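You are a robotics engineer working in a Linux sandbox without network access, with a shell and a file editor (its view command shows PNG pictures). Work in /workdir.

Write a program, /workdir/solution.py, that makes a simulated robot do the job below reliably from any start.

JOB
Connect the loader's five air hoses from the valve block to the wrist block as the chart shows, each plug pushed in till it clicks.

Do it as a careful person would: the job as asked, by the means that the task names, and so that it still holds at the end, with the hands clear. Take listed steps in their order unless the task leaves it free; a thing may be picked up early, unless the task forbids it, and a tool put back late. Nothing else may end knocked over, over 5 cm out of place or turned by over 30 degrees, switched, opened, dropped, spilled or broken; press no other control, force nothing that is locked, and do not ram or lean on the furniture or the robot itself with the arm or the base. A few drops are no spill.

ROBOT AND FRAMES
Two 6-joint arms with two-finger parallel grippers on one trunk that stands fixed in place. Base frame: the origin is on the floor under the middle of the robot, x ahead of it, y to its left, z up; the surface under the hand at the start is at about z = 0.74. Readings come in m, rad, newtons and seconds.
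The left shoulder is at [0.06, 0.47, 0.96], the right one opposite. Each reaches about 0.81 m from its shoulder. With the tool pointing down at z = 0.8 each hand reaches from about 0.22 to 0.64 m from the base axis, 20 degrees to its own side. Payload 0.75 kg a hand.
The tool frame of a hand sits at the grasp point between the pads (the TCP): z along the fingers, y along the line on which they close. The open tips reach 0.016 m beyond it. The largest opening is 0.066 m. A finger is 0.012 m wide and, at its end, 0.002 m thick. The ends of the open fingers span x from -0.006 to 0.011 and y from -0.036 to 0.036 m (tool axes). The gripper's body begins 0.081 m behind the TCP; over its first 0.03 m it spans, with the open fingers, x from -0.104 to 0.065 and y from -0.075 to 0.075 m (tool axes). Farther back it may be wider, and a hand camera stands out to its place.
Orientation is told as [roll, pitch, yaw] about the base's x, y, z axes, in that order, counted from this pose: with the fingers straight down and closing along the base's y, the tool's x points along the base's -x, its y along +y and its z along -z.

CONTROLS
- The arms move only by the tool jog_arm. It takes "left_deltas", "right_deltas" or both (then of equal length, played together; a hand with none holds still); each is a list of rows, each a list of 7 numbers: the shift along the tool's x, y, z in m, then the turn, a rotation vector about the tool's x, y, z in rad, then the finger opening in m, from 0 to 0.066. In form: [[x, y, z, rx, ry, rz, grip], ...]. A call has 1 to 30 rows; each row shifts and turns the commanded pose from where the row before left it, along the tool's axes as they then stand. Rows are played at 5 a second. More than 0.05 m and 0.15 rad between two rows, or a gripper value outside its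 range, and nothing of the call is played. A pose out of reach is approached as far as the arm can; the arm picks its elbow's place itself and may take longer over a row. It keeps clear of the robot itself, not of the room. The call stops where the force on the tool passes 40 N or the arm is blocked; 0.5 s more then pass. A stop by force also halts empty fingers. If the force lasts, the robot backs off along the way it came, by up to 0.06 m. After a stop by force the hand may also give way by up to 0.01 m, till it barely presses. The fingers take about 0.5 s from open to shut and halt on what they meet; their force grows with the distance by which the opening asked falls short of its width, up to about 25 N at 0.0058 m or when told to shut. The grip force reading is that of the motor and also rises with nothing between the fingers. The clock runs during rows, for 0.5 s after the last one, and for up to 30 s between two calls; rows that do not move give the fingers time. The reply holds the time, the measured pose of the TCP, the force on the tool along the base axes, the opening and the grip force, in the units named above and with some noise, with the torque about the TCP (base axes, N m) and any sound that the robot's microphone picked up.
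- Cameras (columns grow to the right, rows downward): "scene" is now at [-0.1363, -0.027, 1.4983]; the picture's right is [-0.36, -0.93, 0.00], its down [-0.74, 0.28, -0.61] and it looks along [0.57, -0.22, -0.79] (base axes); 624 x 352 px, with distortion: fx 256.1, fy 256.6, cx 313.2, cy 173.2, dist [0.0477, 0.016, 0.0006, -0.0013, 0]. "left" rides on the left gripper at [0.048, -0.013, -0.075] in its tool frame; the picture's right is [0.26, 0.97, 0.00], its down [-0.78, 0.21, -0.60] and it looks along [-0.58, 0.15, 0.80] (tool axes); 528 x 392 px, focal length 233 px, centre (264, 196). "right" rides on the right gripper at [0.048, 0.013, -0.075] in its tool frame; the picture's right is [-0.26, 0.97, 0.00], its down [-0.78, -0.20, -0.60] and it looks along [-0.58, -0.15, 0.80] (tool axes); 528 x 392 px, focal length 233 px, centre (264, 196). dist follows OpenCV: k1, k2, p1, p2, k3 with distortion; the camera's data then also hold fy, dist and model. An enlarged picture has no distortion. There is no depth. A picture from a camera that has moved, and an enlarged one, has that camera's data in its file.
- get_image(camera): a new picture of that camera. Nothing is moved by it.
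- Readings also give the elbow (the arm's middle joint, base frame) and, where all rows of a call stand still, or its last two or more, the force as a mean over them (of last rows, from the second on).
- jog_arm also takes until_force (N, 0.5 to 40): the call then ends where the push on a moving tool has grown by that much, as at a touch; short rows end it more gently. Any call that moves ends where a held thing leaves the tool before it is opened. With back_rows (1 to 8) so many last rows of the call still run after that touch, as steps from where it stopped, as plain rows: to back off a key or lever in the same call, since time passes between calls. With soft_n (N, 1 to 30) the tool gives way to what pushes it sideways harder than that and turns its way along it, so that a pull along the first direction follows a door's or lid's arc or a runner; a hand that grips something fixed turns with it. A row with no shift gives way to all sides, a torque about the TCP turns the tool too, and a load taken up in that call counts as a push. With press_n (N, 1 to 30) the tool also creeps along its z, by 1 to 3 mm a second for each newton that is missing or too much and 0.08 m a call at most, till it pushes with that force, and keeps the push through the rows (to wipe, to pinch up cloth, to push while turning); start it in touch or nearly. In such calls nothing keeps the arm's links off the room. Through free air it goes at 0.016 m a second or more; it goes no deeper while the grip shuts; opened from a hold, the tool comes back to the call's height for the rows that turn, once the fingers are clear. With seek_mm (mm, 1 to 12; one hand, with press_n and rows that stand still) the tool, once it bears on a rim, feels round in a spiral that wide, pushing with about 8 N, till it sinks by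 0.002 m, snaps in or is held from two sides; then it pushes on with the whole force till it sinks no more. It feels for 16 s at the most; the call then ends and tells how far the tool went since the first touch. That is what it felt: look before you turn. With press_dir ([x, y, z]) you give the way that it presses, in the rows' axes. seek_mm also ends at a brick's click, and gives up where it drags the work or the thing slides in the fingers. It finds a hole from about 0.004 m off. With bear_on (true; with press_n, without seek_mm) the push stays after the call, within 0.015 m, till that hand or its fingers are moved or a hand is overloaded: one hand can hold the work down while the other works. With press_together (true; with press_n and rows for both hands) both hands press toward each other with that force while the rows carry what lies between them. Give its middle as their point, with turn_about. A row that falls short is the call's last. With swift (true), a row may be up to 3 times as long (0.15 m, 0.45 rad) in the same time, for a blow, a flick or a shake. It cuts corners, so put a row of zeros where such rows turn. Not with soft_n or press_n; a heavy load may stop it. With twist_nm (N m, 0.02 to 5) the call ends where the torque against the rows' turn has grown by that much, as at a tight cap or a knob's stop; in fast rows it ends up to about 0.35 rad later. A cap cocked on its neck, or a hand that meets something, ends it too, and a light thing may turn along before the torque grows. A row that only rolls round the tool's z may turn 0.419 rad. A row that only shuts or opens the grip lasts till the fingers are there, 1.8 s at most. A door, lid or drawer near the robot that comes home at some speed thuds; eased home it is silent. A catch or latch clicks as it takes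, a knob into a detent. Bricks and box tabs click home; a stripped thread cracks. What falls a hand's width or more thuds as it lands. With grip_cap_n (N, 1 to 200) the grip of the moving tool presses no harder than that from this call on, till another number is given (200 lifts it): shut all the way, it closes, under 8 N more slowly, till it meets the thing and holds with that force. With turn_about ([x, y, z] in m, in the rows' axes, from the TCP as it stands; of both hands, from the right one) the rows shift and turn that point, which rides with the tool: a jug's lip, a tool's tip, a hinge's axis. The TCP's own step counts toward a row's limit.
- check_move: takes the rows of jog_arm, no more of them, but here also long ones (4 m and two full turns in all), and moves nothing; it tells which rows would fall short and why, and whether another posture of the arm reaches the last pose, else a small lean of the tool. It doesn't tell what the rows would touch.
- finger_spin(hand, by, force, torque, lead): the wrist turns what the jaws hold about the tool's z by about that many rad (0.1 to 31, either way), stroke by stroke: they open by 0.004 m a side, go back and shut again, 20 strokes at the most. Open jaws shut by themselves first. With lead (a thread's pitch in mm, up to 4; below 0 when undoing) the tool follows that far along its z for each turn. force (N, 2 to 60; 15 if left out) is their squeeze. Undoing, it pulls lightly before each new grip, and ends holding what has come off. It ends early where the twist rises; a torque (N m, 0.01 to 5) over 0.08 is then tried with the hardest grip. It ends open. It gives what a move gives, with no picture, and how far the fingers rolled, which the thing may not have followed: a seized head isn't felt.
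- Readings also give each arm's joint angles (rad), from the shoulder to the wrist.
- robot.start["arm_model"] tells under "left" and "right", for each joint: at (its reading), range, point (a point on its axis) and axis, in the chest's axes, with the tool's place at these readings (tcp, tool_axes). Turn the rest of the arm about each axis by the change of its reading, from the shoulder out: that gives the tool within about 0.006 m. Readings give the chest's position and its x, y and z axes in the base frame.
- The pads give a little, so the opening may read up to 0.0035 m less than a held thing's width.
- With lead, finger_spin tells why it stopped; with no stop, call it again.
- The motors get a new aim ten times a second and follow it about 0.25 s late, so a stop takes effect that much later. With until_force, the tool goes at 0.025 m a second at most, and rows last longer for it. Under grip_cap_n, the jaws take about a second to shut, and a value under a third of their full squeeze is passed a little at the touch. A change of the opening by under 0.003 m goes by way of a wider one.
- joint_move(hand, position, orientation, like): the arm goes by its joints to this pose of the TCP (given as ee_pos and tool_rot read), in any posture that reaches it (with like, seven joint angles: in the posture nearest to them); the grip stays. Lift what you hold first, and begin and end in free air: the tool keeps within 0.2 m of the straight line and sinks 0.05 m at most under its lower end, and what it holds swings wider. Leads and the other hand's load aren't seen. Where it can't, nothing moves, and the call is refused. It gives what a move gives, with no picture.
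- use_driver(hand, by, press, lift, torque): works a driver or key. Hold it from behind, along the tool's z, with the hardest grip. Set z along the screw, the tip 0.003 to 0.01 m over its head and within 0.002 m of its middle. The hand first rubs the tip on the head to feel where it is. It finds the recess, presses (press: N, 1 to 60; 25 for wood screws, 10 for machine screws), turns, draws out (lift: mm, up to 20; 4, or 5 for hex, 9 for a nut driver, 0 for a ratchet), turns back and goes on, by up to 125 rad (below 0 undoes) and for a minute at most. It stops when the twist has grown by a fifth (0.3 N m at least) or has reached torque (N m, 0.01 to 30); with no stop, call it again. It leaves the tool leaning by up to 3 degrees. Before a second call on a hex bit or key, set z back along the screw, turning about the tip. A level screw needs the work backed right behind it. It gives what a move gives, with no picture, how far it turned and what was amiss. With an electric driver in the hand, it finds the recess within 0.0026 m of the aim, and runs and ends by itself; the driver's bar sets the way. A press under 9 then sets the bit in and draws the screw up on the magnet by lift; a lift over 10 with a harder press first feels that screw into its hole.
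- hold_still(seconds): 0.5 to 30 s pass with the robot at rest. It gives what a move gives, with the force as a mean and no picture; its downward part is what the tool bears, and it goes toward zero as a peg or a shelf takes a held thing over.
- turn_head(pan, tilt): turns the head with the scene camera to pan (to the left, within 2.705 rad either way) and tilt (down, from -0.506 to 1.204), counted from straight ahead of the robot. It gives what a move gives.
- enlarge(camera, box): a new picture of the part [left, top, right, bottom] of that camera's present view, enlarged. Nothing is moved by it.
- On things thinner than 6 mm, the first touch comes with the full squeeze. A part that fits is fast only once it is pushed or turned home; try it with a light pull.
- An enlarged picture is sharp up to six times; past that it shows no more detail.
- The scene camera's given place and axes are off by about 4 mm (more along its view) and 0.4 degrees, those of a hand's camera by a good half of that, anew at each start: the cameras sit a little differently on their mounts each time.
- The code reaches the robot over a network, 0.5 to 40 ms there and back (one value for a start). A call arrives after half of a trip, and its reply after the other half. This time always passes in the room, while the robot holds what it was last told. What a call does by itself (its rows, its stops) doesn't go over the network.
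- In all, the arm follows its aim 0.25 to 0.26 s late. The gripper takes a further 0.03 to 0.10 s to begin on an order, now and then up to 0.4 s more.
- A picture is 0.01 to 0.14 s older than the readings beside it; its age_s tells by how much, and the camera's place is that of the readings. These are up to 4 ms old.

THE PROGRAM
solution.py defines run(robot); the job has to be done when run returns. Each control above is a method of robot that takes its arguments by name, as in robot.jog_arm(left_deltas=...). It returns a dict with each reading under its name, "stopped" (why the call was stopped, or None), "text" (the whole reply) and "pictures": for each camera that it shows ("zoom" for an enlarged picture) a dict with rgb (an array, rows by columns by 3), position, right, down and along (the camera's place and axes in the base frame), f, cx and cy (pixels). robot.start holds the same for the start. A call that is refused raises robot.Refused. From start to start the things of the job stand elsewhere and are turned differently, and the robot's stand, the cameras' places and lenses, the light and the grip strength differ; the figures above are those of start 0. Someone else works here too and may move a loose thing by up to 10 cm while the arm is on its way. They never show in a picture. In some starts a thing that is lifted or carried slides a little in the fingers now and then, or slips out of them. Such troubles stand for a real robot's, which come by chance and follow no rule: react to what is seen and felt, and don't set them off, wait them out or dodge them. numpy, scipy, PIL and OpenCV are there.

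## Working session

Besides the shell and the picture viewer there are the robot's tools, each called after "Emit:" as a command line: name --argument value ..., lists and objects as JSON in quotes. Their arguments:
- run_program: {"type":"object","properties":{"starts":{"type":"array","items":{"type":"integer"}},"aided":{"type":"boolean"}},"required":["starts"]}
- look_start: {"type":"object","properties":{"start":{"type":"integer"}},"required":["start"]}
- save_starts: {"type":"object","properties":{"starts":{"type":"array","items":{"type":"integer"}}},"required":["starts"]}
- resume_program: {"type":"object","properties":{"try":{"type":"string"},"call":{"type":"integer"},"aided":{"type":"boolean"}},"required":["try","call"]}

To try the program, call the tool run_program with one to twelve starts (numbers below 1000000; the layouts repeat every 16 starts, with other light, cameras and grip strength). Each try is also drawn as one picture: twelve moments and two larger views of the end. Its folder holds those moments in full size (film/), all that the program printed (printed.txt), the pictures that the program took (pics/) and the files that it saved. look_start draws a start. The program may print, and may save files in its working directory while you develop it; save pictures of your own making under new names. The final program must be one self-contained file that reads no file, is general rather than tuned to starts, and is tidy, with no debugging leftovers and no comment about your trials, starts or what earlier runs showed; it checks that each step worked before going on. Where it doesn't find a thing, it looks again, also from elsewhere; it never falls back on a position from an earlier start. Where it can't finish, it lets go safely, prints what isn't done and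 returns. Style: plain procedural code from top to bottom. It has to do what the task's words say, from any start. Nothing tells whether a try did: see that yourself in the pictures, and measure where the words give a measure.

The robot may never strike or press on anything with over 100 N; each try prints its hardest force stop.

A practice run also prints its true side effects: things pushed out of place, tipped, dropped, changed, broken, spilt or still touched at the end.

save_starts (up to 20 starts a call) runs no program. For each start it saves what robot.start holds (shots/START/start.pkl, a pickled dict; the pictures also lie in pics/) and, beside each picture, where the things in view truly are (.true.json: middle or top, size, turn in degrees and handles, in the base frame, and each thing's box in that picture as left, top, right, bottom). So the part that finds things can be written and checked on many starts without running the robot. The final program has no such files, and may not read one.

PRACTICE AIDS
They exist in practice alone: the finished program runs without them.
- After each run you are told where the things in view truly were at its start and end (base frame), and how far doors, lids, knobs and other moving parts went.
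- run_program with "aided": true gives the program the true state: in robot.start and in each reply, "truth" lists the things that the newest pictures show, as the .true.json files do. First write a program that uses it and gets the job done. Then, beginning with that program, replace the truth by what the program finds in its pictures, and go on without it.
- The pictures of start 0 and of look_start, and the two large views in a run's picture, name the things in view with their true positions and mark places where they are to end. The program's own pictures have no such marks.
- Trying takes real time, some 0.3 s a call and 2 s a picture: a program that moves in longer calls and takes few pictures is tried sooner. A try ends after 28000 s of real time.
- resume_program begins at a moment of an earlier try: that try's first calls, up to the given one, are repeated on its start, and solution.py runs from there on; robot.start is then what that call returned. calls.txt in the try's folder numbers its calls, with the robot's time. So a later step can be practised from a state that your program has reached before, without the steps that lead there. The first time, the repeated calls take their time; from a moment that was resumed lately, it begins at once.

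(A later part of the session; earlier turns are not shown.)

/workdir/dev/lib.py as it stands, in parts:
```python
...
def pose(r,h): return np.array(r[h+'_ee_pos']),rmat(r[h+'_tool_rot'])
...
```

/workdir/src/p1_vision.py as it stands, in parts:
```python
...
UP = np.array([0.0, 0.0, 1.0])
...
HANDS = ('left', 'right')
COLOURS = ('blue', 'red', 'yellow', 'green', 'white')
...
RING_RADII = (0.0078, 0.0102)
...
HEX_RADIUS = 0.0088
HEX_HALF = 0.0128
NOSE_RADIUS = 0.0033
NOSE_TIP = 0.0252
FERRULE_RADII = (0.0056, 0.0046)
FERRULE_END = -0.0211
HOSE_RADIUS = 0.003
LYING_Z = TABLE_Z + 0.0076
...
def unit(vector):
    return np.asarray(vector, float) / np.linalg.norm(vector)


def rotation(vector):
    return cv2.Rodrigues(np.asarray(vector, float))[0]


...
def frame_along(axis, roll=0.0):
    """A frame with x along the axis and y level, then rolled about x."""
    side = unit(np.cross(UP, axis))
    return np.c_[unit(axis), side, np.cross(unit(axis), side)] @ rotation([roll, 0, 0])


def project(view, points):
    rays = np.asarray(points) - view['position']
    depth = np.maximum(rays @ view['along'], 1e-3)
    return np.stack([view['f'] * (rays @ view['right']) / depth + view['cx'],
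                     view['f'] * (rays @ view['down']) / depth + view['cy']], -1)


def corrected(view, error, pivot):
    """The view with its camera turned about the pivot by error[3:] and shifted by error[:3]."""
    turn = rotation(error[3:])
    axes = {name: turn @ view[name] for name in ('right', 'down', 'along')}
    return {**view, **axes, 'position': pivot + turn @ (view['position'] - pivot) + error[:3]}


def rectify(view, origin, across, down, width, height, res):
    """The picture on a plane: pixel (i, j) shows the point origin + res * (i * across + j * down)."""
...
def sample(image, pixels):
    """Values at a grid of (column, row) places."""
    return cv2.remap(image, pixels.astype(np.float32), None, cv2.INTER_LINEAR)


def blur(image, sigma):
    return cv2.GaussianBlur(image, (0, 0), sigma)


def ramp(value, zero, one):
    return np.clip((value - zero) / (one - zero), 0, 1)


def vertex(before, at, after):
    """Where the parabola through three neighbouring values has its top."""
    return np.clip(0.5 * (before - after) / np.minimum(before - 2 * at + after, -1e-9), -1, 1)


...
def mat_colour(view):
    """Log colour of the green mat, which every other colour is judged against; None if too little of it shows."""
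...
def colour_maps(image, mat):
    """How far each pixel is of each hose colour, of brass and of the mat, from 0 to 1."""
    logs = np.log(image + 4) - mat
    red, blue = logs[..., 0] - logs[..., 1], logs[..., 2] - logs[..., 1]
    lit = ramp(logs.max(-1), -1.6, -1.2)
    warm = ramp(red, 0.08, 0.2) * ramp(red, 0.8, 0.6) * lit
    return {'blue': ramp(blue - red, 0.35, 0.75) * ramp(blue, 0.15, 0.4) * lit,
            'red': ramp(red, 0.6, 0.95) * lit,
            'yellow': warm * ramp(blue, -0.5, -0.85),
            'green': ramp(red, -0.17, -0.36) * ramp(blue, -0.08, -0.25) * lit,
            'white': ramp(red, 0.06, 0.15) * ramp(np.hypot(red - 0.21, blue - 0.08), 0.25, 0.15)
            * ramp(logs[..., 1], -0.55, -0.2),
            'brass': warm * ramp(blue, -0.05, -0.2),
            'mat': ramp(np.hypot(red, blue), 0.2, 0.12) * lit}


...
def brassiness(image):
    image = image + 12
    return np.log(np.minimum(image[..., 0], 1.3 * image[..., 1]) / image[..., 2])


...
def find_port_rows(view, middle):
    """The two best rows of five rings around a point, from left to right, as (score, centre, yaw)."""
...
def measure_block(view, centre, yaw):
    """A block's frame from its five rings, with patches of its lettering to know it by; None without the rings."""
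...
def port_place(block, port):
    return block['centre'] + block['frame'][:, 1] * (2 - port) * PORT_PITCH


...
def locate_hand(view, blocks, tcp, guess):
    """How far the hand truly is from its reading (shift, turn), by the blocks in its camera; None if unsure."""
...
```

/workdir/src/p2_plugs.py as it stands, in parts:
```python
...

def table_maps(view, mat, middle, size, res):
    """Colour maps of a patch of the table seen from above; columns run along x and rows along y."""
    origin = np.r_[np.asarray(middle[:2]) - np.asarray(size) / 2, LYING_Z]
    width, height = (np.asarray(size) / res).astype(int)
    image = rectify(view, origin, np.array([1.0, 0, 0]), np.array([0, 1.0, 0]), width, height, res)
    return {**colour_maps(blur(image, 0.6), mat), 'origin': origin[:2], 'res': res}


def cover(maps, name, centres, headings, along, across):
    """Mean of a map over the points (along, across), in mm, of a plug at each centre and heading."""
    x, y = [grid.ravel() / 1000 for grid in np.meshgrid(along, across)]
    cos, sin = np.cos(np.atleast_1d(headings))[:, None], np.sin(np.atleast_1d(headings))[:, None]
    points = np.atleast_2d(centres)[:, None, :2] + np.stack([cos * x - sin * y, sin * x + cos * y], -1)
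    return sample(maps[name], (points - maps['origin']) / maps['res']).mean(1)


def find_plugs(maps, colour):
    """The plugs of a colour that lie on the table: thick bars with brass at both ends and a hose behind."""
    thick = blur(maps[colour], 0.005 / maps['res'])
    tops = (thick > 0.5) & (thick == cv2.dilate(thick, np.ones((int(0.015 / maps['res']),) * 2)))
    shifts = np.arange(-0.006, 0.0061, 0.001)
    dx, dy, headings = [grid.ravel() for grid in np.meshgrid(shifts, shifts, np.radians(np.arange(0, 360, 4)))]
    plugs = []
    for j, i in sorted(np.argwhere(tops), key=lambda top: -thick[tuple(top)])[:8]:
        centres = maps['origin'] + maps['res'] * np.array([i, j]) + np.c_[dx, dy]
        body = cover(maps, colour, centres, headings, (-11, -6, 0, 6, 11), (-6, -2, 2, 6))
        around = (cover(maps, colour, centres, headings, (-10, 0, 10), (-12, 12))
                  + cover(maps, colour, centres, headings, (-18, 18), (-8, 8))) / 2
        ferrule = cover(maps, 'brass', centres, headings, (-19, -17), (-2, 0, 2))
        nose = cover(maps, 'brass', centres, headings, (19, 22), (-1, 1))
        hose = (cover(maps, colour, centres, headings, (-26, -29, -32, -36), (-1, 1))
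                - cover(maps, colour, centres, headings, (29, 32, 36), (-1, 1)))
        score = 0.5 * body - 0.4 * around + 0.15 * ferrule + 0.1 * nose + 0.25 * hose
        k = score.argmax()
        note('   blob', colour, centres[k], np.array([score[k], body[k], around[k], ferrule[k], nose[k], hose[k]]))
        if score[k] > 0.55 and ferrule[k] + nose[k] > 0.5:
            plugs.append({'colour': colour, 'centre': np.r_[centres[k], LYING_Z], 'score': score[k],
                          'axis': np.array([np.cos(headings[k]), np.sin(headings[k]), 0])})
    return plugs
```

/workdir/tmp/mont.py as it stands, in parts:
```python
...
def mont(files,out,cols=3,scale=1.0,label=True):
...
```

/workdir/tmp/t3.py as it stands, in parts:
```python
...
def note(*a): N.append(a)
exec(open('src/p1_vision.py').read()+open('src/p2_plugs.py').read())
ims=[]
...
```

View /workdir/tmp/a.png

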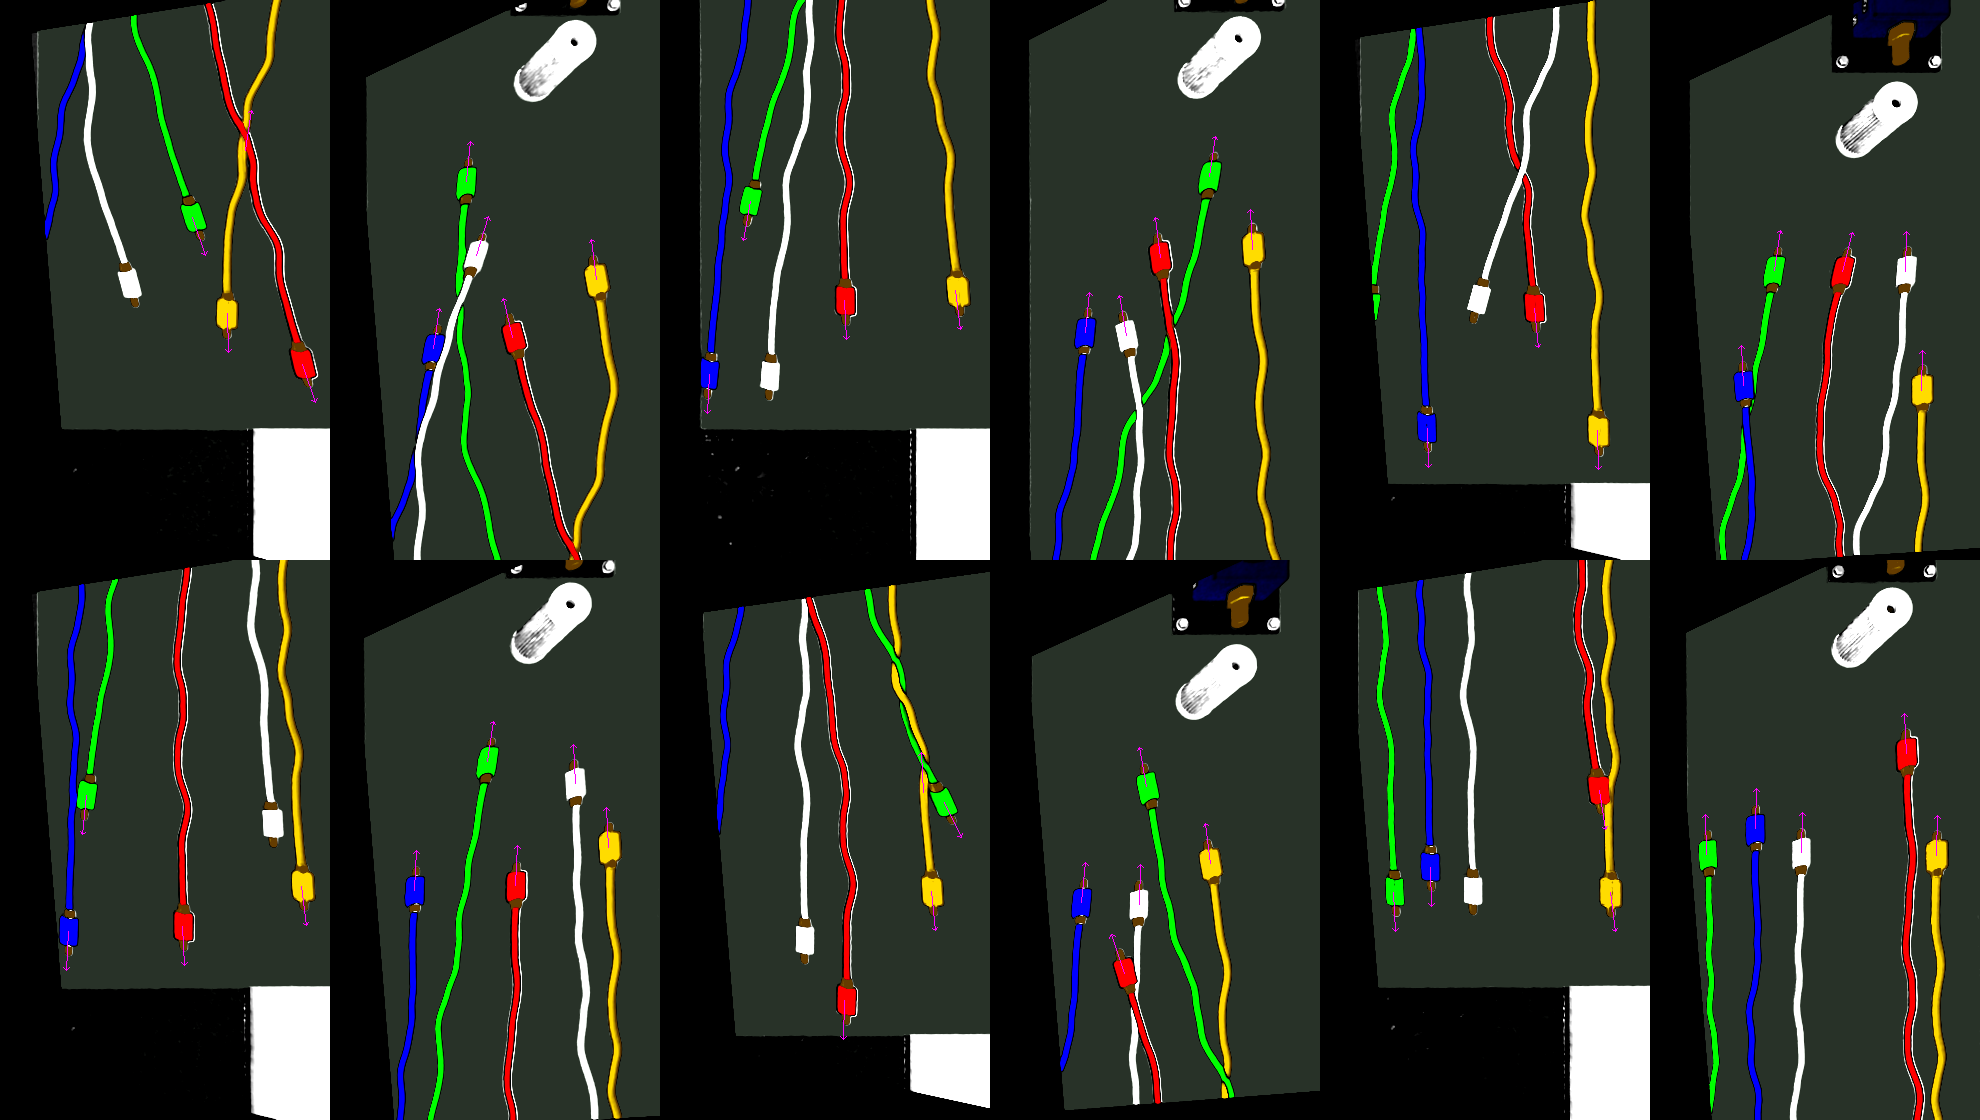

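```bash
cd /workdir; python3 - <<'E'
s=open('src/p1_vision.py').read()
s=s.replace("'brass': warm * ramp(blue, -0.05, -0.2),","'brass': warm * ramp(blue, -0.05, -0.2) * ramp(blue, -1.0, -0.7),")
open('src/p1_vision.py','w').write(s)
s=open('src/p2_plugs.py').read()
s=s.replace("""    thick = blur(maps[colour], 0.005 / maps['res'])
    tops = (thick > 0.5) &""","""    thick = blur(maps[colour], 0.005 / maps['res']) - blur(maps[colour], 0.015 / maps['res'])
    tops = (thick > 0.36) &""")
s=s.replace("if score[k] > 0.55 and ferrule[k] + nose[k] > 0.5:","if score[k] > 0.55 and body[k] > 0.55 and ferrule[k] + nose[k] > 0.5:")
s=s.replace("note('   blob', colour, centres[k], np.array([score[k], body[k], around[k], ferrule[k], nose[k], hose[k]]))","note('   blob', colour, centres[k], np.array([score[k], body[k], around[k], ferrule[k], nose[k], hose[k], thick[j, i]]))")
open('src/p2_plugs.py','w').write(s)
E
python3 tmp/t3.py
cat > tmp/t4.py <<'E'
import sys,pickle,glob,time,numpy as np
sys.path.insert(0,'tmp'); from mont import mont
np.set_printoptions(precision=3,suppress=True,linewidth=200)
N=[]
def note(*a): N.append(a)
exec(open('src/p1_vision.py').read()+open('src/p2_plugs.py').read())
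def paint(M,P):
    im=sum(M[k][...,None]*np.array(c) for k,c in dict(blue=(255,0,0),red=(0,0,255),yellow=(0,160,160),green=(0,255,0),white=(255,255,255),brass=(0,60,100),mat=(40,50,40)).items()).clip(0,255).astype(np.uint8)
    for p in P:
        a=(p['centre'][:2]-M['origin'])/M['res']; cv2.arrowedLine(im,tuple(a.astype(int).tolist()),tuple((a+p['axis'][:2]*40).astype(int).tolist()),(255,0,255),1)
    return im
ims=[];ims2=[]
for s in (0,4,5,9,12,14):
    log=pickle.load(open(f'runs/018_start{s}/log.pkl','rb'))
    T=[t for l in log for t in l[2].get('truth',[]) if t['name'].endswith('plug')]
    Z=[list(r['pictures'].values())[0] for n,k,r,_ in log if n=='enlarge' and k['camera']=='scene']
    rows=find_port_rows(Z[0],np.array([0.55,-0.08])); B=[measure_block(z,*r[1:]) for z,r in zip(Z[1:3],rows)]
    for h in HANDS:
        V=[]
        for n,k,r,_ in log:
            if 'left_ee_pos' in r: last=r
            if k.get('camera')==h: V.append((list(r['pictures'].values())[0],np.array(last[h+'_ee_pos'])))
        err=locate_hand(V[0][0],B,V[0][1],np.zeros(6))
        for i,(v,tcp) in enumerate(V[5:]):
            v=corrected(v,err,tcp); N.clear()
            M=table_maps(v,mat_colour(v),tcp,(0.2,0.2) if i else (0.3,0.5),0.001)
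            P=[p for c in COLOURS for p in find_plugs(M,c)]
            (ims2 if i else ims).append(paint(M,P))
            for n in N:
                t=min([t for t in T if t['name'].startswith(n[1])],key=lambda t:np.linalg.norm(t['centre'][:2]-n[2]))
                d=np.linalg.norm(t['centre'][:2]-n[2])
                if (d>0.015 and n[3][0]>0.5) or (n[3][0]<0.75 and d<0.015 and (i==0 or np.linalg.norm(n[2]-tcp[:2])<0.03)): print('   ',s,h,i,n[1],n[2],n[3],'miss',round(d*1e3))
mont(ims,'tmp/a.png',6); mont(ims2,'tmp/b.png',10)
E
python3 tmp/t4.py
```

```text
0 1.0
    white [0.442 0.275] [0.6   1.    0.375 0.    0.    1.    0.399] miss 203
0 1.1
    white [ 0.453 -0.574] [0.328 0.278 0.    0.    0.    0.756 0.5  ] miss 283
    white [ 0.421 -0.551] [0.544 0.919 0.402 0.    0.    0.98  0.418] miss 248
4 1.1
    white [0.444 0.275] [0.6   1.    0.375 0.    0.    1.    0.394] miss 171
4 1.4
    white [ 0.427 -0.554] [0.509 0.904 0.444 0.    0.    0.937 0.421] miss 332
    white [ 0.365 -0.585] [0.132 0.264 0.    0.    0.    0.    0.406] miss 346
    white [ 0.459 -0.574] [0.32  0.159 0.    0.    0.    0.963 0.367] miss 363
5 0.7
    white [0.441 0.331] [0.597 0.994 0.376 0.    0.    1.    0.395] miss 224
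5 0.8
    white [ 0.424 -0.489] [0.501 0.899 0.43  0.    0.    0.895 0.427] miss 174
    white [ 0.455 -0.514] [0.332 0.303 0.    0.    0.    0.722 0.377] miss 200
9 0.7
    white [0.439 0.273] [0.6   1.    0.375 0.    0.    1.    0.4  ] miss 168
9 0.9
    white [ 0.415 -0.549] [0.536 0.892 0.39  0.    0.    0.981 0.423] miss 193
    white [ 0.448 -0.573] [0.305 0.25  0.    0.    0.    0.718 0.422] miss 218
12 0.7
    yellow [0.438 0.07 ] [0.597 0.476 0.001 0.472 0.576 0.925 0.38 ] miss 103
    white [0.439 0.321] [0.6   1.    0.375 0.    0.    1.    0.398] miss 157
    white [0.439 0.366] [0.598 0.999 0.379 0.    0.    1.    0.377] miss 189
12 0.8
    white [ 0.454 -0.512] [0.342 0.333 0.    0.    0.    0.704 0.44 ] miss 301
    white [ 0.423 -0.487] [0.544 0.915 0.378 0.    0.    0.954 0.423] miss 266
    white [ 0.369 -0.521] [0.169 0.294 0.    0.    0.    0.087 0.39 ] miss 284
14 0.7
    white [0.439 0.274] [0.6   1.    0.375 0.    0.    1.    0.398] miss 150
14 0.6
    white [ 0.419 -0.544] [0.492 0.852 0.423 0.    0.    0.939 0.428] miss 268
    0 left 0 green [0.369 0.06 ] [0.344 0.401 0.    0.957 0.    0.    0.513] miss 3
    0 right 0 white [ 0.275 -0.202] [0.542 0.59  0.008 0.    0.    1.    0.39 ] miss 130
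    0 right 1 blue [ 0.278 -0.231] [0.704 0.719 0.    0.685 0.956 0.582 0.53 ] miss 4
    0 right 4 white [ 0.279 -0.244] [0.515 0.531 0.    0.    0.    1.    0.403] miss 90
    5 left 0 white [0.343 0.103] [0.591 0.406 0.    0.923 0.    1.    0.375] miss 33
    9 left 4 white [0.519 0.109] [0.514 0.762 0.156 0.    0.    0.782 0.389] miss 70
    9 left 4 white [0.518 0.175] [0.581 0.971 0.237 0.    0.    0.762 0.374] miss 98
    9 right 0 white [ 0.416 -0.326] [0.583 0.442 0.    0.749 0.    1.    0.432] miss 32
    12 right 0 green [ 0.325 -0.352] [0.698 0.919 0.    0.946 0.972 0.    0.635] miss 12
    12 right 0 white [ 0.318 -0.101] [0.514 0.566 0.006 0.    0.    0.934 0.371] miss 140
    14 left 1 blue [0.283 0.155] [0.644 0.988 0.    1.    0.    0.    0.64 ] miss 10
    14 right 1 white [ 0.152 -0.275] [0.544 0.815 0.074 0.    0.    0.664 0.377] miss 179
```

View /workdir/tmp/b.png

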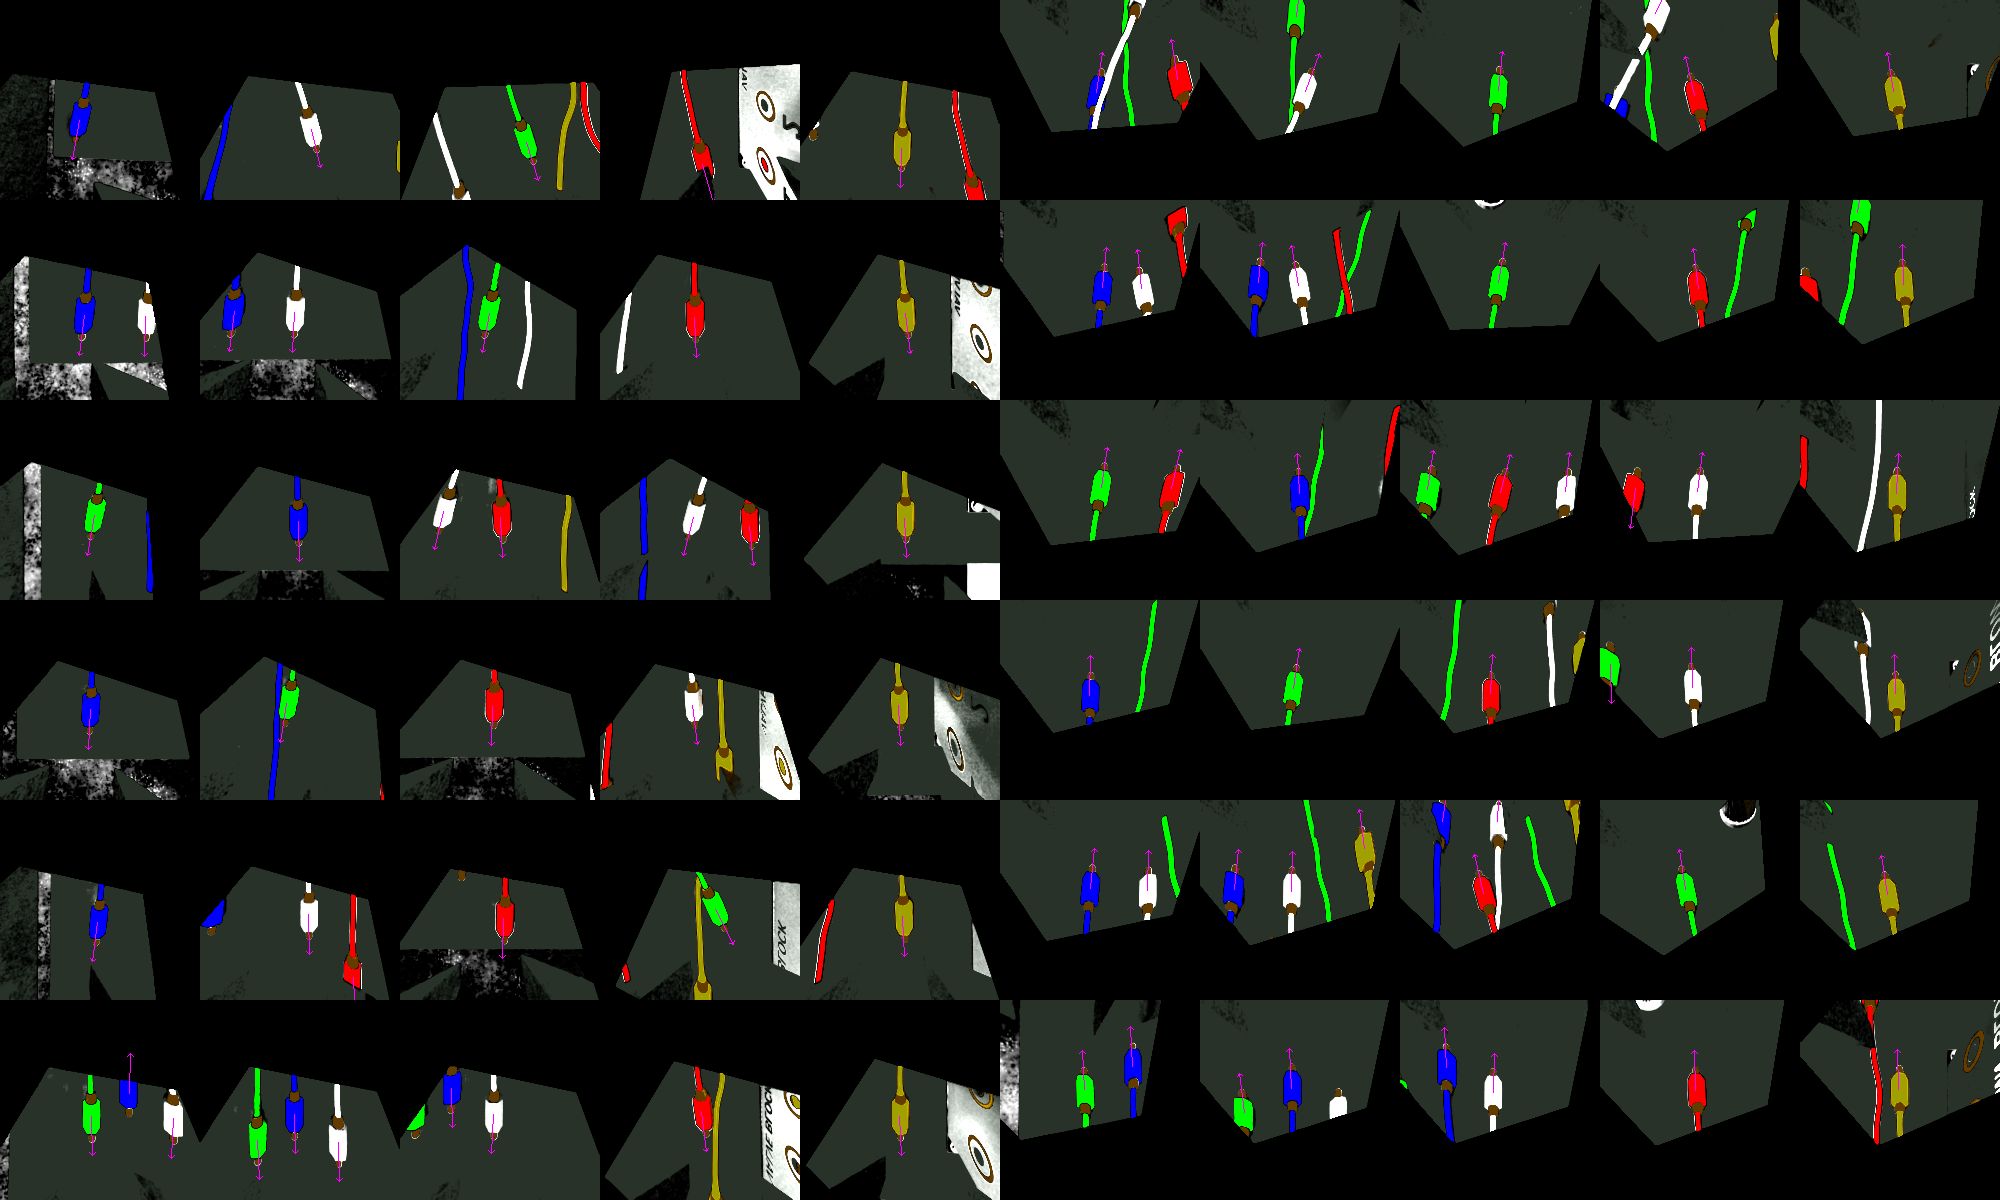

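```bash
cd /workdir; df -h . | tail -1; python3 - <<'E'
import sys,pickle,json,glob,numpy as np
sys.path.insert(0,'dev')
from lib import *
np.set_printoptions(precision=4,suppress=True,linewidth=200)
log=pickle.load(open('runs/017_start0/log.pkl','rb'))
seen=set()
for n,k,r,_ in log:
    if n not in seen: seen.add(n); print(n,list(r.keys()))
    if 'left_ee_pos' in r: last=r
    if n=='enlarge' and k['camera']=='left':
        c=r['pictures']['zoom']; p,R=pose(last,'left'); print((R.T@(c['position']-p))*1e3,R.T@c['along'],c.get('age_s'),end=' | ')
print(); print(list(c.keys()))
print({k:np.round(np.array(v,float),3).tolist() for k,v in log[0][2]['arm_model']['left'].items()})
print([r['heard'] for n,k,r,_ in log if r.get('heard')])
for s in range(16):
    T={}
    for f in glob.glob(f'shots/{s}/pics/*.true.json'):
        for t in json.load(open(f))['things']: T[(t['name'],tuple(t['centre']))]=t
    C=[np.array(k[1]) for k in T if 'cartr' in k[0]]
    P=[np.array(k[1]) for k in T if 'plug' in k[0]]
    print(s,C[:1],min(np.linalg.norm((p-C[0])[:2]) for p in P).round(3) if C else None, sorted({k[0] for k in T if 'hose' not in k[0]}))
E
grep -l check_move runs/*/solution.py; grep -h -i "reach" runs/0{08,09,10,11,12,13,14}*/printed.txt | cut -c1-260 | sort | uniq | head -8
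```

```text
/dev/vda        252G  1.9G   80G   3% /
start ['stopped', 'text', 'time', 'left_ee_pos', 'left_tool_rot', 'left_force', 'left_ft_torque', 'left_opening', 'left_grip_force', 'left_joint angles', 'left_elbow', 'right_ee_pos', 'right_tool_rot', 'right_force', 'right_ft_torque', 'right_opening', 'right_grip_force', 'right_joint angles', 'right_elbow', 'chest position', 'chest axes', 'head pan, tilt', 'truth', 'pictures', 'arm_model']
jog_arm ['stopped', 'text', 'time', 'left_ee_pos', 'left_tool_rot', 'left_force', 'left_ft_torque', 'left_opening', 'left_grip_force', 'left_joint angles', 'left_elbow', 'right_ee_pos', 'right_tool_rot', 'right_force', 'right_ft_torque', 'right_opening', 'right_grip_force', 'right_joint angles', 'right_elbow', "left joints allow a turn about the tool's z of", 'chest position', 'chest axes', 'head pan, tilt', 'truth', 'pictures']
turn_head ['stopped', 'text', 'time', 'left_ee_pos', 'left_tool_rot', 'left_force', 'left_ft_torque', 'left_opening', 'left_grip_force', 'left_joint angles', 'left_elbow', 'right_ee_pos', 'right_tool_rot', 'right_force', 'right_ft_torque', 'right_opening', 'right_grip_force', 'right_joint angles', 'right_elbow', 'chest position', 'chest axes', 'head pan, tilt', 'truth', 'pictures']
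get_image ['stopped', 'text', 'taken', 'truth', 'pictures']
enlarge ['stopped', 'text', '2.71 times; it has an f, cx and cy of its own', 'truth', 'pictures']
[ 47.798  -12.4015 -75.0126] [-0.577   0.152   0.8025] 0.021 | [ 47.7643 -12.4366 -75.129 ] [-0.577   0.1532  0.8022] 0.036 | [ 47.684  -12.2421 -75.1936] [-0.5773  0.1524  0.8021] 0.021 | [ 47.6009 -12.5952 -74.9651] [-0.5766  0.1531  0.8024] 0.035 | [ 47.4967 -12.3228 -75.236 ] [-0.5775  0.1521  0.802 ] 0.049 | [ 47.6042 -12.7177 -75.102 ] [-0.5764  0.1534  0.8026] 0.028 | [ 47.7662 -12.8137 -75.2251] [-0.5766  0.1537  0.8024] 0.029 | [ 47.9613 -12.8719 -75.1855] [-0.5775  0.1542  0.8017] 0.045 | [ 47.9635 -12.7567 -75.2217] [-0.5769  0.1524  0.8024] 0.053 | 
['position', 'right', 'down', 'along', 'f', 'cx', 'cy', 'age_s', 'rgb']
{'at': [0.948, 0.5, 0.0, 0.948, 0.001, 1.716, 0.942], 'range': [[-3.054, 3.054], [-1.815, 1.222], [0.0, 0.0], [0.035, 3.107], [-3.054, 3.054], [-1.833, 2.199], [-3.054, 3.054]], 'point': [[0.06, 0.47, -0.048], [0.06, 0.47, 0.0], [0.06, 0.47, 0.0], [0.174, 0.311, 0.235], [0.29, 0.15, 0.259], [0.348, 0.069, 0.271], [0.347, 0.071, 0.167]], 'axis': [[0.0, 0.0, -1.0], [0.812, 0.584, 0.0], [0.0, 0.0, 0.0], [0.812, 0.584, 0.0], [-0.579, 0.806, -0.122], [0.812, 0.584, -0.001], [0.014, -0.018, 1.0]], 'slides': [0.0, 0.0, 0.0, 0.0, 0.0, 0.0, 0.0], 'tcp': [0.346, 0.072, 0.072], 'tool_axes': [[-1.0, 0.005, 0.013], [0.005, 1.0, 0.018], [-0.013, 0.018, -1.0]]}
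['snap']
0 [array([ 0.385, -0.5  ,  0.77 ])] 0.125 ['new cartridge']
1 [] None []
2 [array([ 0.385, -0.6  ,  0.77 ])] 0.144 ['new cartridge']
3 [array([ 0.385, -0.5  ,  0.77 ])] 0.13 ['new cartridge']
4 [] None []
5 [array([ 0.385, -0.45 ,  0.77 ])] 0.137 ['new cartridge']
6 [array([ 0.385, -0.5  ,  0.77 ])] 0.134 ['new cartridge']
7 [array([ 0.385, -0.6  ,  0.77 ])] 0.19 ['new cartridge']
8 [array([ 0.385, -0.6  ,  0.77 ])] 0.19 ['new cartridge']
9 [array([ 0.385, -0.5  ,  0.77 ])] 0.129 ['new cartridge']
10 [] None []
11 [array([ 0.385, -0.5  ,  0.77 ])] 0.149 ['new cartridge']
12 [array([ 0.385, -0.45 ,  0.77 ])] 0.104 ['new cartridge']
13 [array([ 0.385, -0.5  ,  0.77 ])] 0.119 ['new cartridge']
14 [] None []
15 [array([ 0.385, -0.5  ,  0.77 ])] 0.165 ['new cartridge']
runs/005_start0/solution.py
```

```bash
cd /workdir; python3 - <<'E'
s=open('src/p2_plugs.py').read()
s=s.replace('''def table_maps(view, mat, middle, size, res):
    """Colour maps of a patch of the table seen from above; columns run along x and rows along y."""
    origin = np.r_[np.asarray(middle[:2]) - np.asarray(size) / 2, LYING_Z]
    width, height = (np.asarray(size) / res).astype(int)
    image = rectify(view, origin, np.array([1.0, 0, 0]), np.array([0, 1.0, 0]), width, height, res)
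    return {**colour_maps(blur(image, 0.6), mat), 'origin': origin[:2], 'res': res}
''','''def table_maps(views, mat, middle, size):
    """Colour maps of a patch of the table seen from above, a pixel a mm; columns run along x and rows along y."""
    origin = np.r_[middle[:2] - np.array(size) / 2, LYING_Z]
    width, height = (round(1000 * side) for side in size)
    image = np.max([rectify(view, origin, *np.eye(3)[:2], width, height, 0.001) for view in views], 0)
    return {**colour_maps(blur(image, 0.6), mat), 'origin': origin[:2]}
''')
s=s.replace("(points - maps['origin']) / maps['res']","1000 * (points - maps['origin'])")
s=s.replace("blur(maps[colour], 0.005 / maps['res']) - blur(maps[colour], 0.015 / maps['res'])","blur(maps[colour], 5) - blur(maps[colour], 15)")
s=s.replace("np.ones((int(0.015 / maps['res']),) * 2)","np.ones((15, 15))")
s=s.replace("maps['origin'] + maps['res'] * np.array([i, j])","maps['origin'] + np.array([i, j]) / 1000")
s=s[:s.index("        note('   blob'")]+'''        if score[k] < 0.55 or body[k] < 0.55 or ferrule[k] + nose[k] < 0.5 or hose[k] < 0.2:
            continue
        beside = [1 - cover(maps, 'mat', centres[k], headings[k], (-9, -5, -1, 3), side * np.arange(12, 18))[0]
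                  for side in (-1, 1)]
        plugs.append({'colour': colour, 'centre': np.r_[centres[k], LYING_Z], 'score': score[k],
                      'frame': rotation(UP * headings[k]), 'crowding': sum(beside) + 2 * max(0, 0.95 - body[k])})
    return sorted(plugs, key=lambda plug: -plug['score'])[:2]


def plug_edges(eye):
    """Points on the edges of a plug that show from the eye, and the edges' directions, in the plug's frame."""
    ahead, angles = np.array([1.0, 0, 0]), np.arange(6) * np.pi / 3
    corners = HEX_RADIUS * np.c_[np.zeros(6), np.cos(angles), np.sin(angles)]
    normals = np.c_[np.zeros(6), np.cos(angles + np.pi / 6), np.sin(angles + np.pi / 6)]
    flat = HEX_RADIUS * np.cos(np.pi / 6)
    facing, end, side = normals @ eye > flat, HEX_HALF * ahead, unit(np.cross(ahead, eye))
    dome = (NOSE_TIP - NOSE_RADIUS) * ahead
    lines = [(corners[k] - end, corners[k] + end, 10) for k in range(6) if facing[k] or facing[k - 1]]
    for sign in (-1, 1):
        lines += [(corners[k] + sign * end, corners[k - 5] + sign * end, 5)
                  for k in range(6) if facing[k] or sign * eye[0] > HEX_HALF]
        lines.append((end + sign * NOSE_RADIUS * side, dome + sign * NOSE_RADIUS * side, 5))
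        lines.append((sign * FERRULE_RADII[0] * side - end, sign * FERRULE_RADII[1] * side + FERRULE_END * ahead, 4))
    edges = [(a + (b - a) * (k + 1) / (count + 1), unit(b - a)) for a, b, count in lines for k in range(count)]
    forward = unit(np.cross(eye - dome, side))
    for centre, radius, out in ((dome, NOSE_RADIUS, forward * np.sign(forward[0])),
                                (-end, FERRULE_RADII[0], np.cross(side, ahead))):
        edges += [(centre + radius * (out * np.cos(t) + side * np.sin(t)), side * np.cos(t) - out * np.sin(t))
                  for t in np.linspace(-1.3, 1.3, 9)]
    points, directions = map(np.array, zip(*edges))
    rays = (eye - points) / np.linalg.norm(eye - points, axis=1)[:, None]
    sight = points[:, None] + rays[:, None] * np.arange(0.001, 0.04, 0.001)[:, None]
    x, radius = sight[..., 0], np.hypot(sight[..., 1], sight[..., 2])
    in_body = (np.abs(x) < HEX_HALF) & ((sight @ normals.T).max(2) < flat - 0.0001)
    in_rear = (x < -HEX_HALF) & (radius < np.where(x > FERRULE_END, FERRULE_RADII[1] - 0.0002, HOSE_RADIUS + 0.0005))
    in_nose = (x > HEX_HALF) & (x < NOSE_TIP - 0.001) & (radius < NOSE_RADIUS - 0.0006)
    shown = ~(in_body | in_rear | in_nose).any(1)
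    return points[shown], directions[shown]


def snap_to_edges(view, slopes, centre, frame, widths):
    """Move a plug's outline onto the picture's edges, seeking them within widths (mm); gives (score, centre, frame)."""
    drift, doubt = np.zeros(6), np.array([0.01, 0.01, 0.01, 0.5, 0.12, 0.12])
    for width in widths:
        points, directions = plug_edges(frame.T @ (view['position'] - centre))
        pixels = project(view, centre + points @ frame.T)
        along = project(view, centre + (points + 1e-4 * directions) @ frame.T) - pixels
        normals = along[:, ::-1] * [1, -1] / np.linalg.norm(along, axis=1)[:, None]
        pixels_per_mm = 0.001 * view['f'] / ((centre - view['position']) @ view['along'])
        offsets = np.linspace(-2.5, 2.5, 41) * width
        places = pixels[:, None] - 0.5 + normals[:, None] * offsets[:, None] * pixels_per_mm
        edge = np.linalg.norm(sum(sample(slopes[k], places) * normals[:, k, None, None] for k in (0, 1)), axis=2)
        edge = edge / (edge + 0.04)
        before, at, after = edge[:, :-2], edge[:, 1:-1], edge[:, 2:]
        tops = at * (at >= before) * (at >= after)
        weights = tops * np.exp(-0.5 * (offsets[1:-1] / width) ** 2)
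        best = np.arange(len(points)), weights.argmax(1)
        gaps = offsets[1:-1][best[1]] + (offsets[1] - offsets[0]) * vertex(before[best], at[best], after[best])
        motions = [*np.eye(3), *np.cross(np.eye(3)[:, None], points)]
        effect = np.array([((project(view, centre + (points + 1e-5 * motion) @ frame.T) - pixels) * normals).sum(1)
                           for motion in motions]).T / (1e-5 * pixels_per_mm)
        step, noise = np.zeros(6), max(0.6 * width, 0.24)
        for _ in range(4):
            trusted = effect.T * weights[best] / (noise ** 2 + (gaps - effect @ step) ** 2)
            step = np.linalg.solve(trusted @ effect + np.diag(doubt ** -2), trusted @ gaps - drift / doubt ** 2)
        drift += step
        centre, frame = centre + frame @ step[:3], frame @ rotation(step[3:])
    return np.mean(tops[best] * np.exp(-0.5 * ((gaps - effect @ step) / 0.2) ** 2)), centre, frame


def fit_plug(view, guesses):
    """The plug's pose that fits the picture best, from guesses of (centre, axis), as (score, centre, frame)."""
    logs = blur(np.log(view['rgb'].astype(np.float32) + 20), 1.0)
    slopes = cv2.Sobel(logs, -1, 1, 0, scale=1 / 8), cv2.Sobel(logs, -1, 0, 1, scale=1 / 8)
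    rough = [snap_to_edges(view, slopes, centre, frame_along(axis, roll), (1.6, 1.2, 0.8, 0.5))
             for centre, axis in guesses for roll in np.radians([0, 15, 30, 45])]
    rough.sort(key=lambda fit: -fit[0])
    fine = [snap_to_edges(view, slopes, centre, frame, (0.5, 0.35, 0.25)) for _, centre, frame in rough[:3]]
    return max(fine, key=lambda fit: fit[0])


def fit_ring(view, block, mouth):
    """Where the view puts the ring that should lie around the mouth; None if too little of it shows."""
    left, res, radius = block['frame'][:, 1], 0.0002, np.mean(RING_RADII)
    brass = blur(brassiness(rectify(view, mouth + 0.025 * (left + UP), -left, -UP, 251, 251, res)), 1.2)
    angles = np.radians(np.arange(0, 360, 5))
    spokes = np.c_[np.cos(angles), np.sin(angles)]

    def ridge(centres):
        inner, on, outer = [sample(brass, 125 + (centres[:, None] + (radius + offset) * spokes) / res)
                            for offset in (-0.0024, 0, 0.0024)]
        return on - np.maximum(inner, outer)

    steps = np.arange(-0.011, 0.0111, 0.0005)
    centres = np.stack(np.meshgrid(steps, steps), -1).reshape(-1, 2)
    centre = centres[np.clip(ridge(centres), 0, 0.3).sum(1).argmax()]
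    radii = radius + np.linspace(-0.0026, 0.0026, 27)
    for _ in range(3):
        heights = ridge(centre[None])[0]
        shown = heights > max(0.06, 0.45 * np.percentile(heights, 85))
        if shown.sum() < 16:
            note('ring hidden', shown.sum())
            return None
        profiles = sample(brass, 125 + (centre + radii[:, None] * spokes[shown, None]) / res)
        mass = np.maximum(profiles - (profiles[:, 13] - 0.6 * heights[shown])[:, None], 0)
        gaps, effect = mass @ radii / mass.sum(1) - radius, np.c_[spokes[shown], np.full(shown.sum(), radius)]
        step = least_squares(lambda trial: np.r_[(effect @ trial - gaps) / 0.0002, trial[2] / 0.01], np.zeros(3),
                             loss='soft_l1', x_scale=[0.001, 0.001, 0.1]).x
        centre = centre + step[:2]
    note('ring', centre * 1e3, 'size', step[2], 'arc', shown.sum(), 'height', np.median(heights[shown]), 'rms', 1e3 * np.std(effect @ step - gaps))
    return view['position'] + (mouth - centre[0] * left - centre[1] * UP - view['position']) / (1 + step[2])
'''
open('src/p2_plugs.py','w').write(s)
E
cat > tmp/t5.py <<'E'
import sys,pickle,glob,time,numpy as np
sys.path.insert(0,'tmp'); sys.path.insert(0,'dev'); from mont import mont
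from lib import pose
np.set_printoptions(precision=4,suppress=True,linewidth=200)
def note(*a): print('      ',*a)
exec(open('src/p1_vision.py').read()+open('src/p2_plugs.py').read())
for run in ('015_start0','016_start0','017_start0'):
    log=pickle.load(open(f'runs/{run}/log.pkl','rb'))
    Z=[list(r['pictures'].values())[0] for n,k,r,_ in log if n=='enlarge' and k['camera']=='scene']
    rows=find_port_rows(Z[0],np.array([0.55,-0.08])); B=[measure_block(z,*r[1:]) for z,r in zip(Z[1:3],rows)]
    err=np.r_[0.0044,-0.0007,0.0002,np.radians([3.3,-1.3,-1.3])]
    for i,(n,k,r,_) in enumerate(log):
        if 'left_ee_pos' in r: last=r
        if n=='enlarge' and k['camera']=='left' and last['left_opening']<0.02:
            p,R=pose(last,'left'); v=corrected(r['pictures']['zoom'],err,p); p=p+err[:3]; R=rotation(err[3:])@R
            t=time.time(); s,c,F=fit_plug(v,[(p+R@[-0.002,0.001,0.0135],R@[-0.87,0,0.5])])
            T=[t['centre'] for t in r.get('truth',[]) if t['name']=='yellow hose plug' and t['centre'][1]>-0.05]
            m=port_place(B[0],2); tip=c+NOSE_TIP*F[:,0]
            print(run,i,round(s,2),R.T@(c-p)*1e3,R.T@F[:,0],'tip-mouth',(tip-m)*1e3,T,round(time.time()-t,2))
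            if np.linalg.norm(tip-m)<0.04:
                o=fit_ring(v,B[0],m)
                if o is not None: print('       ring-mouth',(o-m)*1e3,'tip-ring',(tip-o)*1e3)
E
python3 tmp/t5.py
```

```text
       block [0.5149 0.0801 0.785 ] -0.16778037914981422 [0.9004 0.9096 0.9066 0.9051 0.9053] 0.04419987324514562
       block [ 0.5141 -0.2016  0.785 ] -0.1881933815186355 [0.9505 0.9453 0.9478 0.9391 0.9354] 0.044200141545246645
015_start0 25 0.47 [-1.9087  1.7303 11.5086] [-0.8811 -0.0022  0.4729] tip-mouth [-110.3242   93.6289  -39.5936] [[0.408, 0.155, 0.749]] 0.2
015_start0 27 0.4 [-5.0399  2.775  16.7659] [-0.912   0.0089  0.4102] tip-mouth [-117.7641  104.0488   21.7506] [[0.402, 0.16, 0.81]] 0.2
       block [0.5149 0.0801 0.785 ] -0.16778037914981422 [0.9004 0.9096 0.9066 0.9051 0.9053] 0.04419987324514562
       block [ 0.5141 -0.2016  0.785 ] -0.1881933815186355 [0.9505 0.9453 0.9478 0.9391 0.9354] 0.044200141545246645
016_start0 25 0.47 [-1.9087  1.7303 11.5086] [-0.8811 -0.0022  0.4729] tip-mouth [-110.3242   93.6289  -39.5936] [[0.408, 0.155, 0.749]] 0.2
016_start0 27 0.4 [-5.0399  2.775  16.7659] [-0.912   0.0089  0.4102] tip-mouth [-117.7641  104.0488   21.7506] [[0.402, 0.16, 0.81]] 0.17
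016_start0 34 0.43 [-1.1139  1.8115 11.226 ] [-0.8754  0.0195  0.483 ] tip-mouth [-30.1663  -1.1232  -2.1914] [[0.465, 0.079, 0.782]] 0.17
       ring [-1.1457 -0.1053] size 0.0011418961340435318 arc 66 height 0.67741996 rms 0.09966242563746959
       ring-mouth [-0.1572  1.1267  0.1604] tip-ring [-30.0091  -2.2499  -2.3518]
016_start0 40 0.46 [-4.4585  2.0958 15.7785] [-0.8861  0.0103  0.4633] tip-mouth [-5.6345 -1.7578 -1.5358] [[0.484, 0.078, 0.784]] 0.21
       ring [-0.8791 -0.7733] size -0.005884242581719693 arc 52 height 0.65968883 rms 0.09483179757128123
       ring-mouth [0.7124 0.9841 0.458 ] tip-ring [-6.3469 -2.7419 -1.9938]
016_start0 48 0.45 [-4.0184  2.1296 16.0308] [-0.8857 -0.0092  0.4642] tip-mouth [ 3.1224 -4.0491 -7.2758] [[0.492, 0.076, 0.78]] 0.21
       ring [-0.909  -1.0497] size -0.005604512020209419 arc 56 height 0.6708768 rms 0.0637681520467239
       ring-mouth [0.6191 1.0184 0.7627] tip-ring [ 2.5033 -5.0675 -8.0384]
016_start0 73 0.43 [-3.0134  2.3784 15.407 ] [-0.8707  0.0331  0.4907] tip-mouth [ 2.6944  0.5998 -2.9397] [[0.492, 0.08, 0.784]] 0.2
       ring [-0.8319 -1.1331] size -0.008374261521366997 arc 35 height 0.67778337 rms 0.07480624177058798
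       ring-mouth [0.925  0.9676 0.6743] tip-ring [ 1.7693 -0.3678 -3.614 ]
       block [0.5149 0.0801 0.785 ] -0.16778037914981422 [0.9004 0.9096 0.9066 0.9051 0.9053] 0.04419987324514562
       block [ 0.5141 -0.2016  0.785 ] -0.1881933815186355 [0.9505 0.9453 0.9478 0.9391 0.9354] 0.044200141545246645
017_start0 25 0.47 [-1.9087  1.7303 11.5086] [-0.8811 -0.0022  0.4729] tip-mouth [-110.3242   93.6289  -39.5936] [[0.408, 0.155, 0.749]] 0.13
017_start0 27 0.4 [-5.0399  2.775  16.7659] [-0.912   0.0089  0.4102] tip-mouth [-117.7641  104.0488   21.7506] [[0.402, 0.16, 0.81]] 0.16
017_start0 34 0.45 [-2.2828  2.2148 13.2978] [-0.8762  0.0201  0.4815] tip-mouth [-33.7702  -2.7541  -2.3036] [[0.459, 0.077, 0.783]] 0.17
       ring [-1.3436  0.1979] size 0.004026035724607299 arc 72 height 0.6464632 rms 0.03962968743393908
       ring-mouth [-0.5837  1.269  -0.002 ] tip-ring [-33.1865  -4.0232  -2.3016]
017_start0 40 0.46 [-5.0346  2.2731 17.0483] [-0.8872  0.0098  0.4613] tip-mouth [-7.1461 -1.0977  0.097 ] [[0.481, 0.079, 0.787]] 0.18
       ring [-1.0115 -0.5541] size -0.006403279260601839 arc 43 height 0.65751064 rms 0.10840130294172255
       ring-mouth [0.7919 1.1221 0.1945] tip-ring [-7.938  -2.2198 -0.0975]
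017_start0 49 0.46 [-3.9203  2.229  16.0537] [-0.897   0.0072  0.442 ] tip-mouth [ 4.2294 -0.1723 -0.9544] [[0.493, 0.08, 0.785]] 0.2
       ring [-0.8909 -0.755 ] size -0.002121461006936579 arc 28 height 0.7628879 rms 0.07335088358983065
       ring-mouth [0.2332 0.9265 0.6362] tip-ring [ 3.9962 -1.0988 -1.5906]
017_start0 74 0.37 [-1.2758  1.6688 12.0683] [-0.8603 -0.0116  0.5097] tip-mouth [22.6864  0.0403 -0.5428] [[0.504, 0.08, 0.785]] 0.21
       ring [-8.9616  4.1557] size -0.0008225844614176195 arc 19 height 0.18875062 rms 0.22727026497392128
       ring-mouth [ 0.0972  8.9812 -4.2051] tip-ring [22.5892 -8.9408  3.6623]
```

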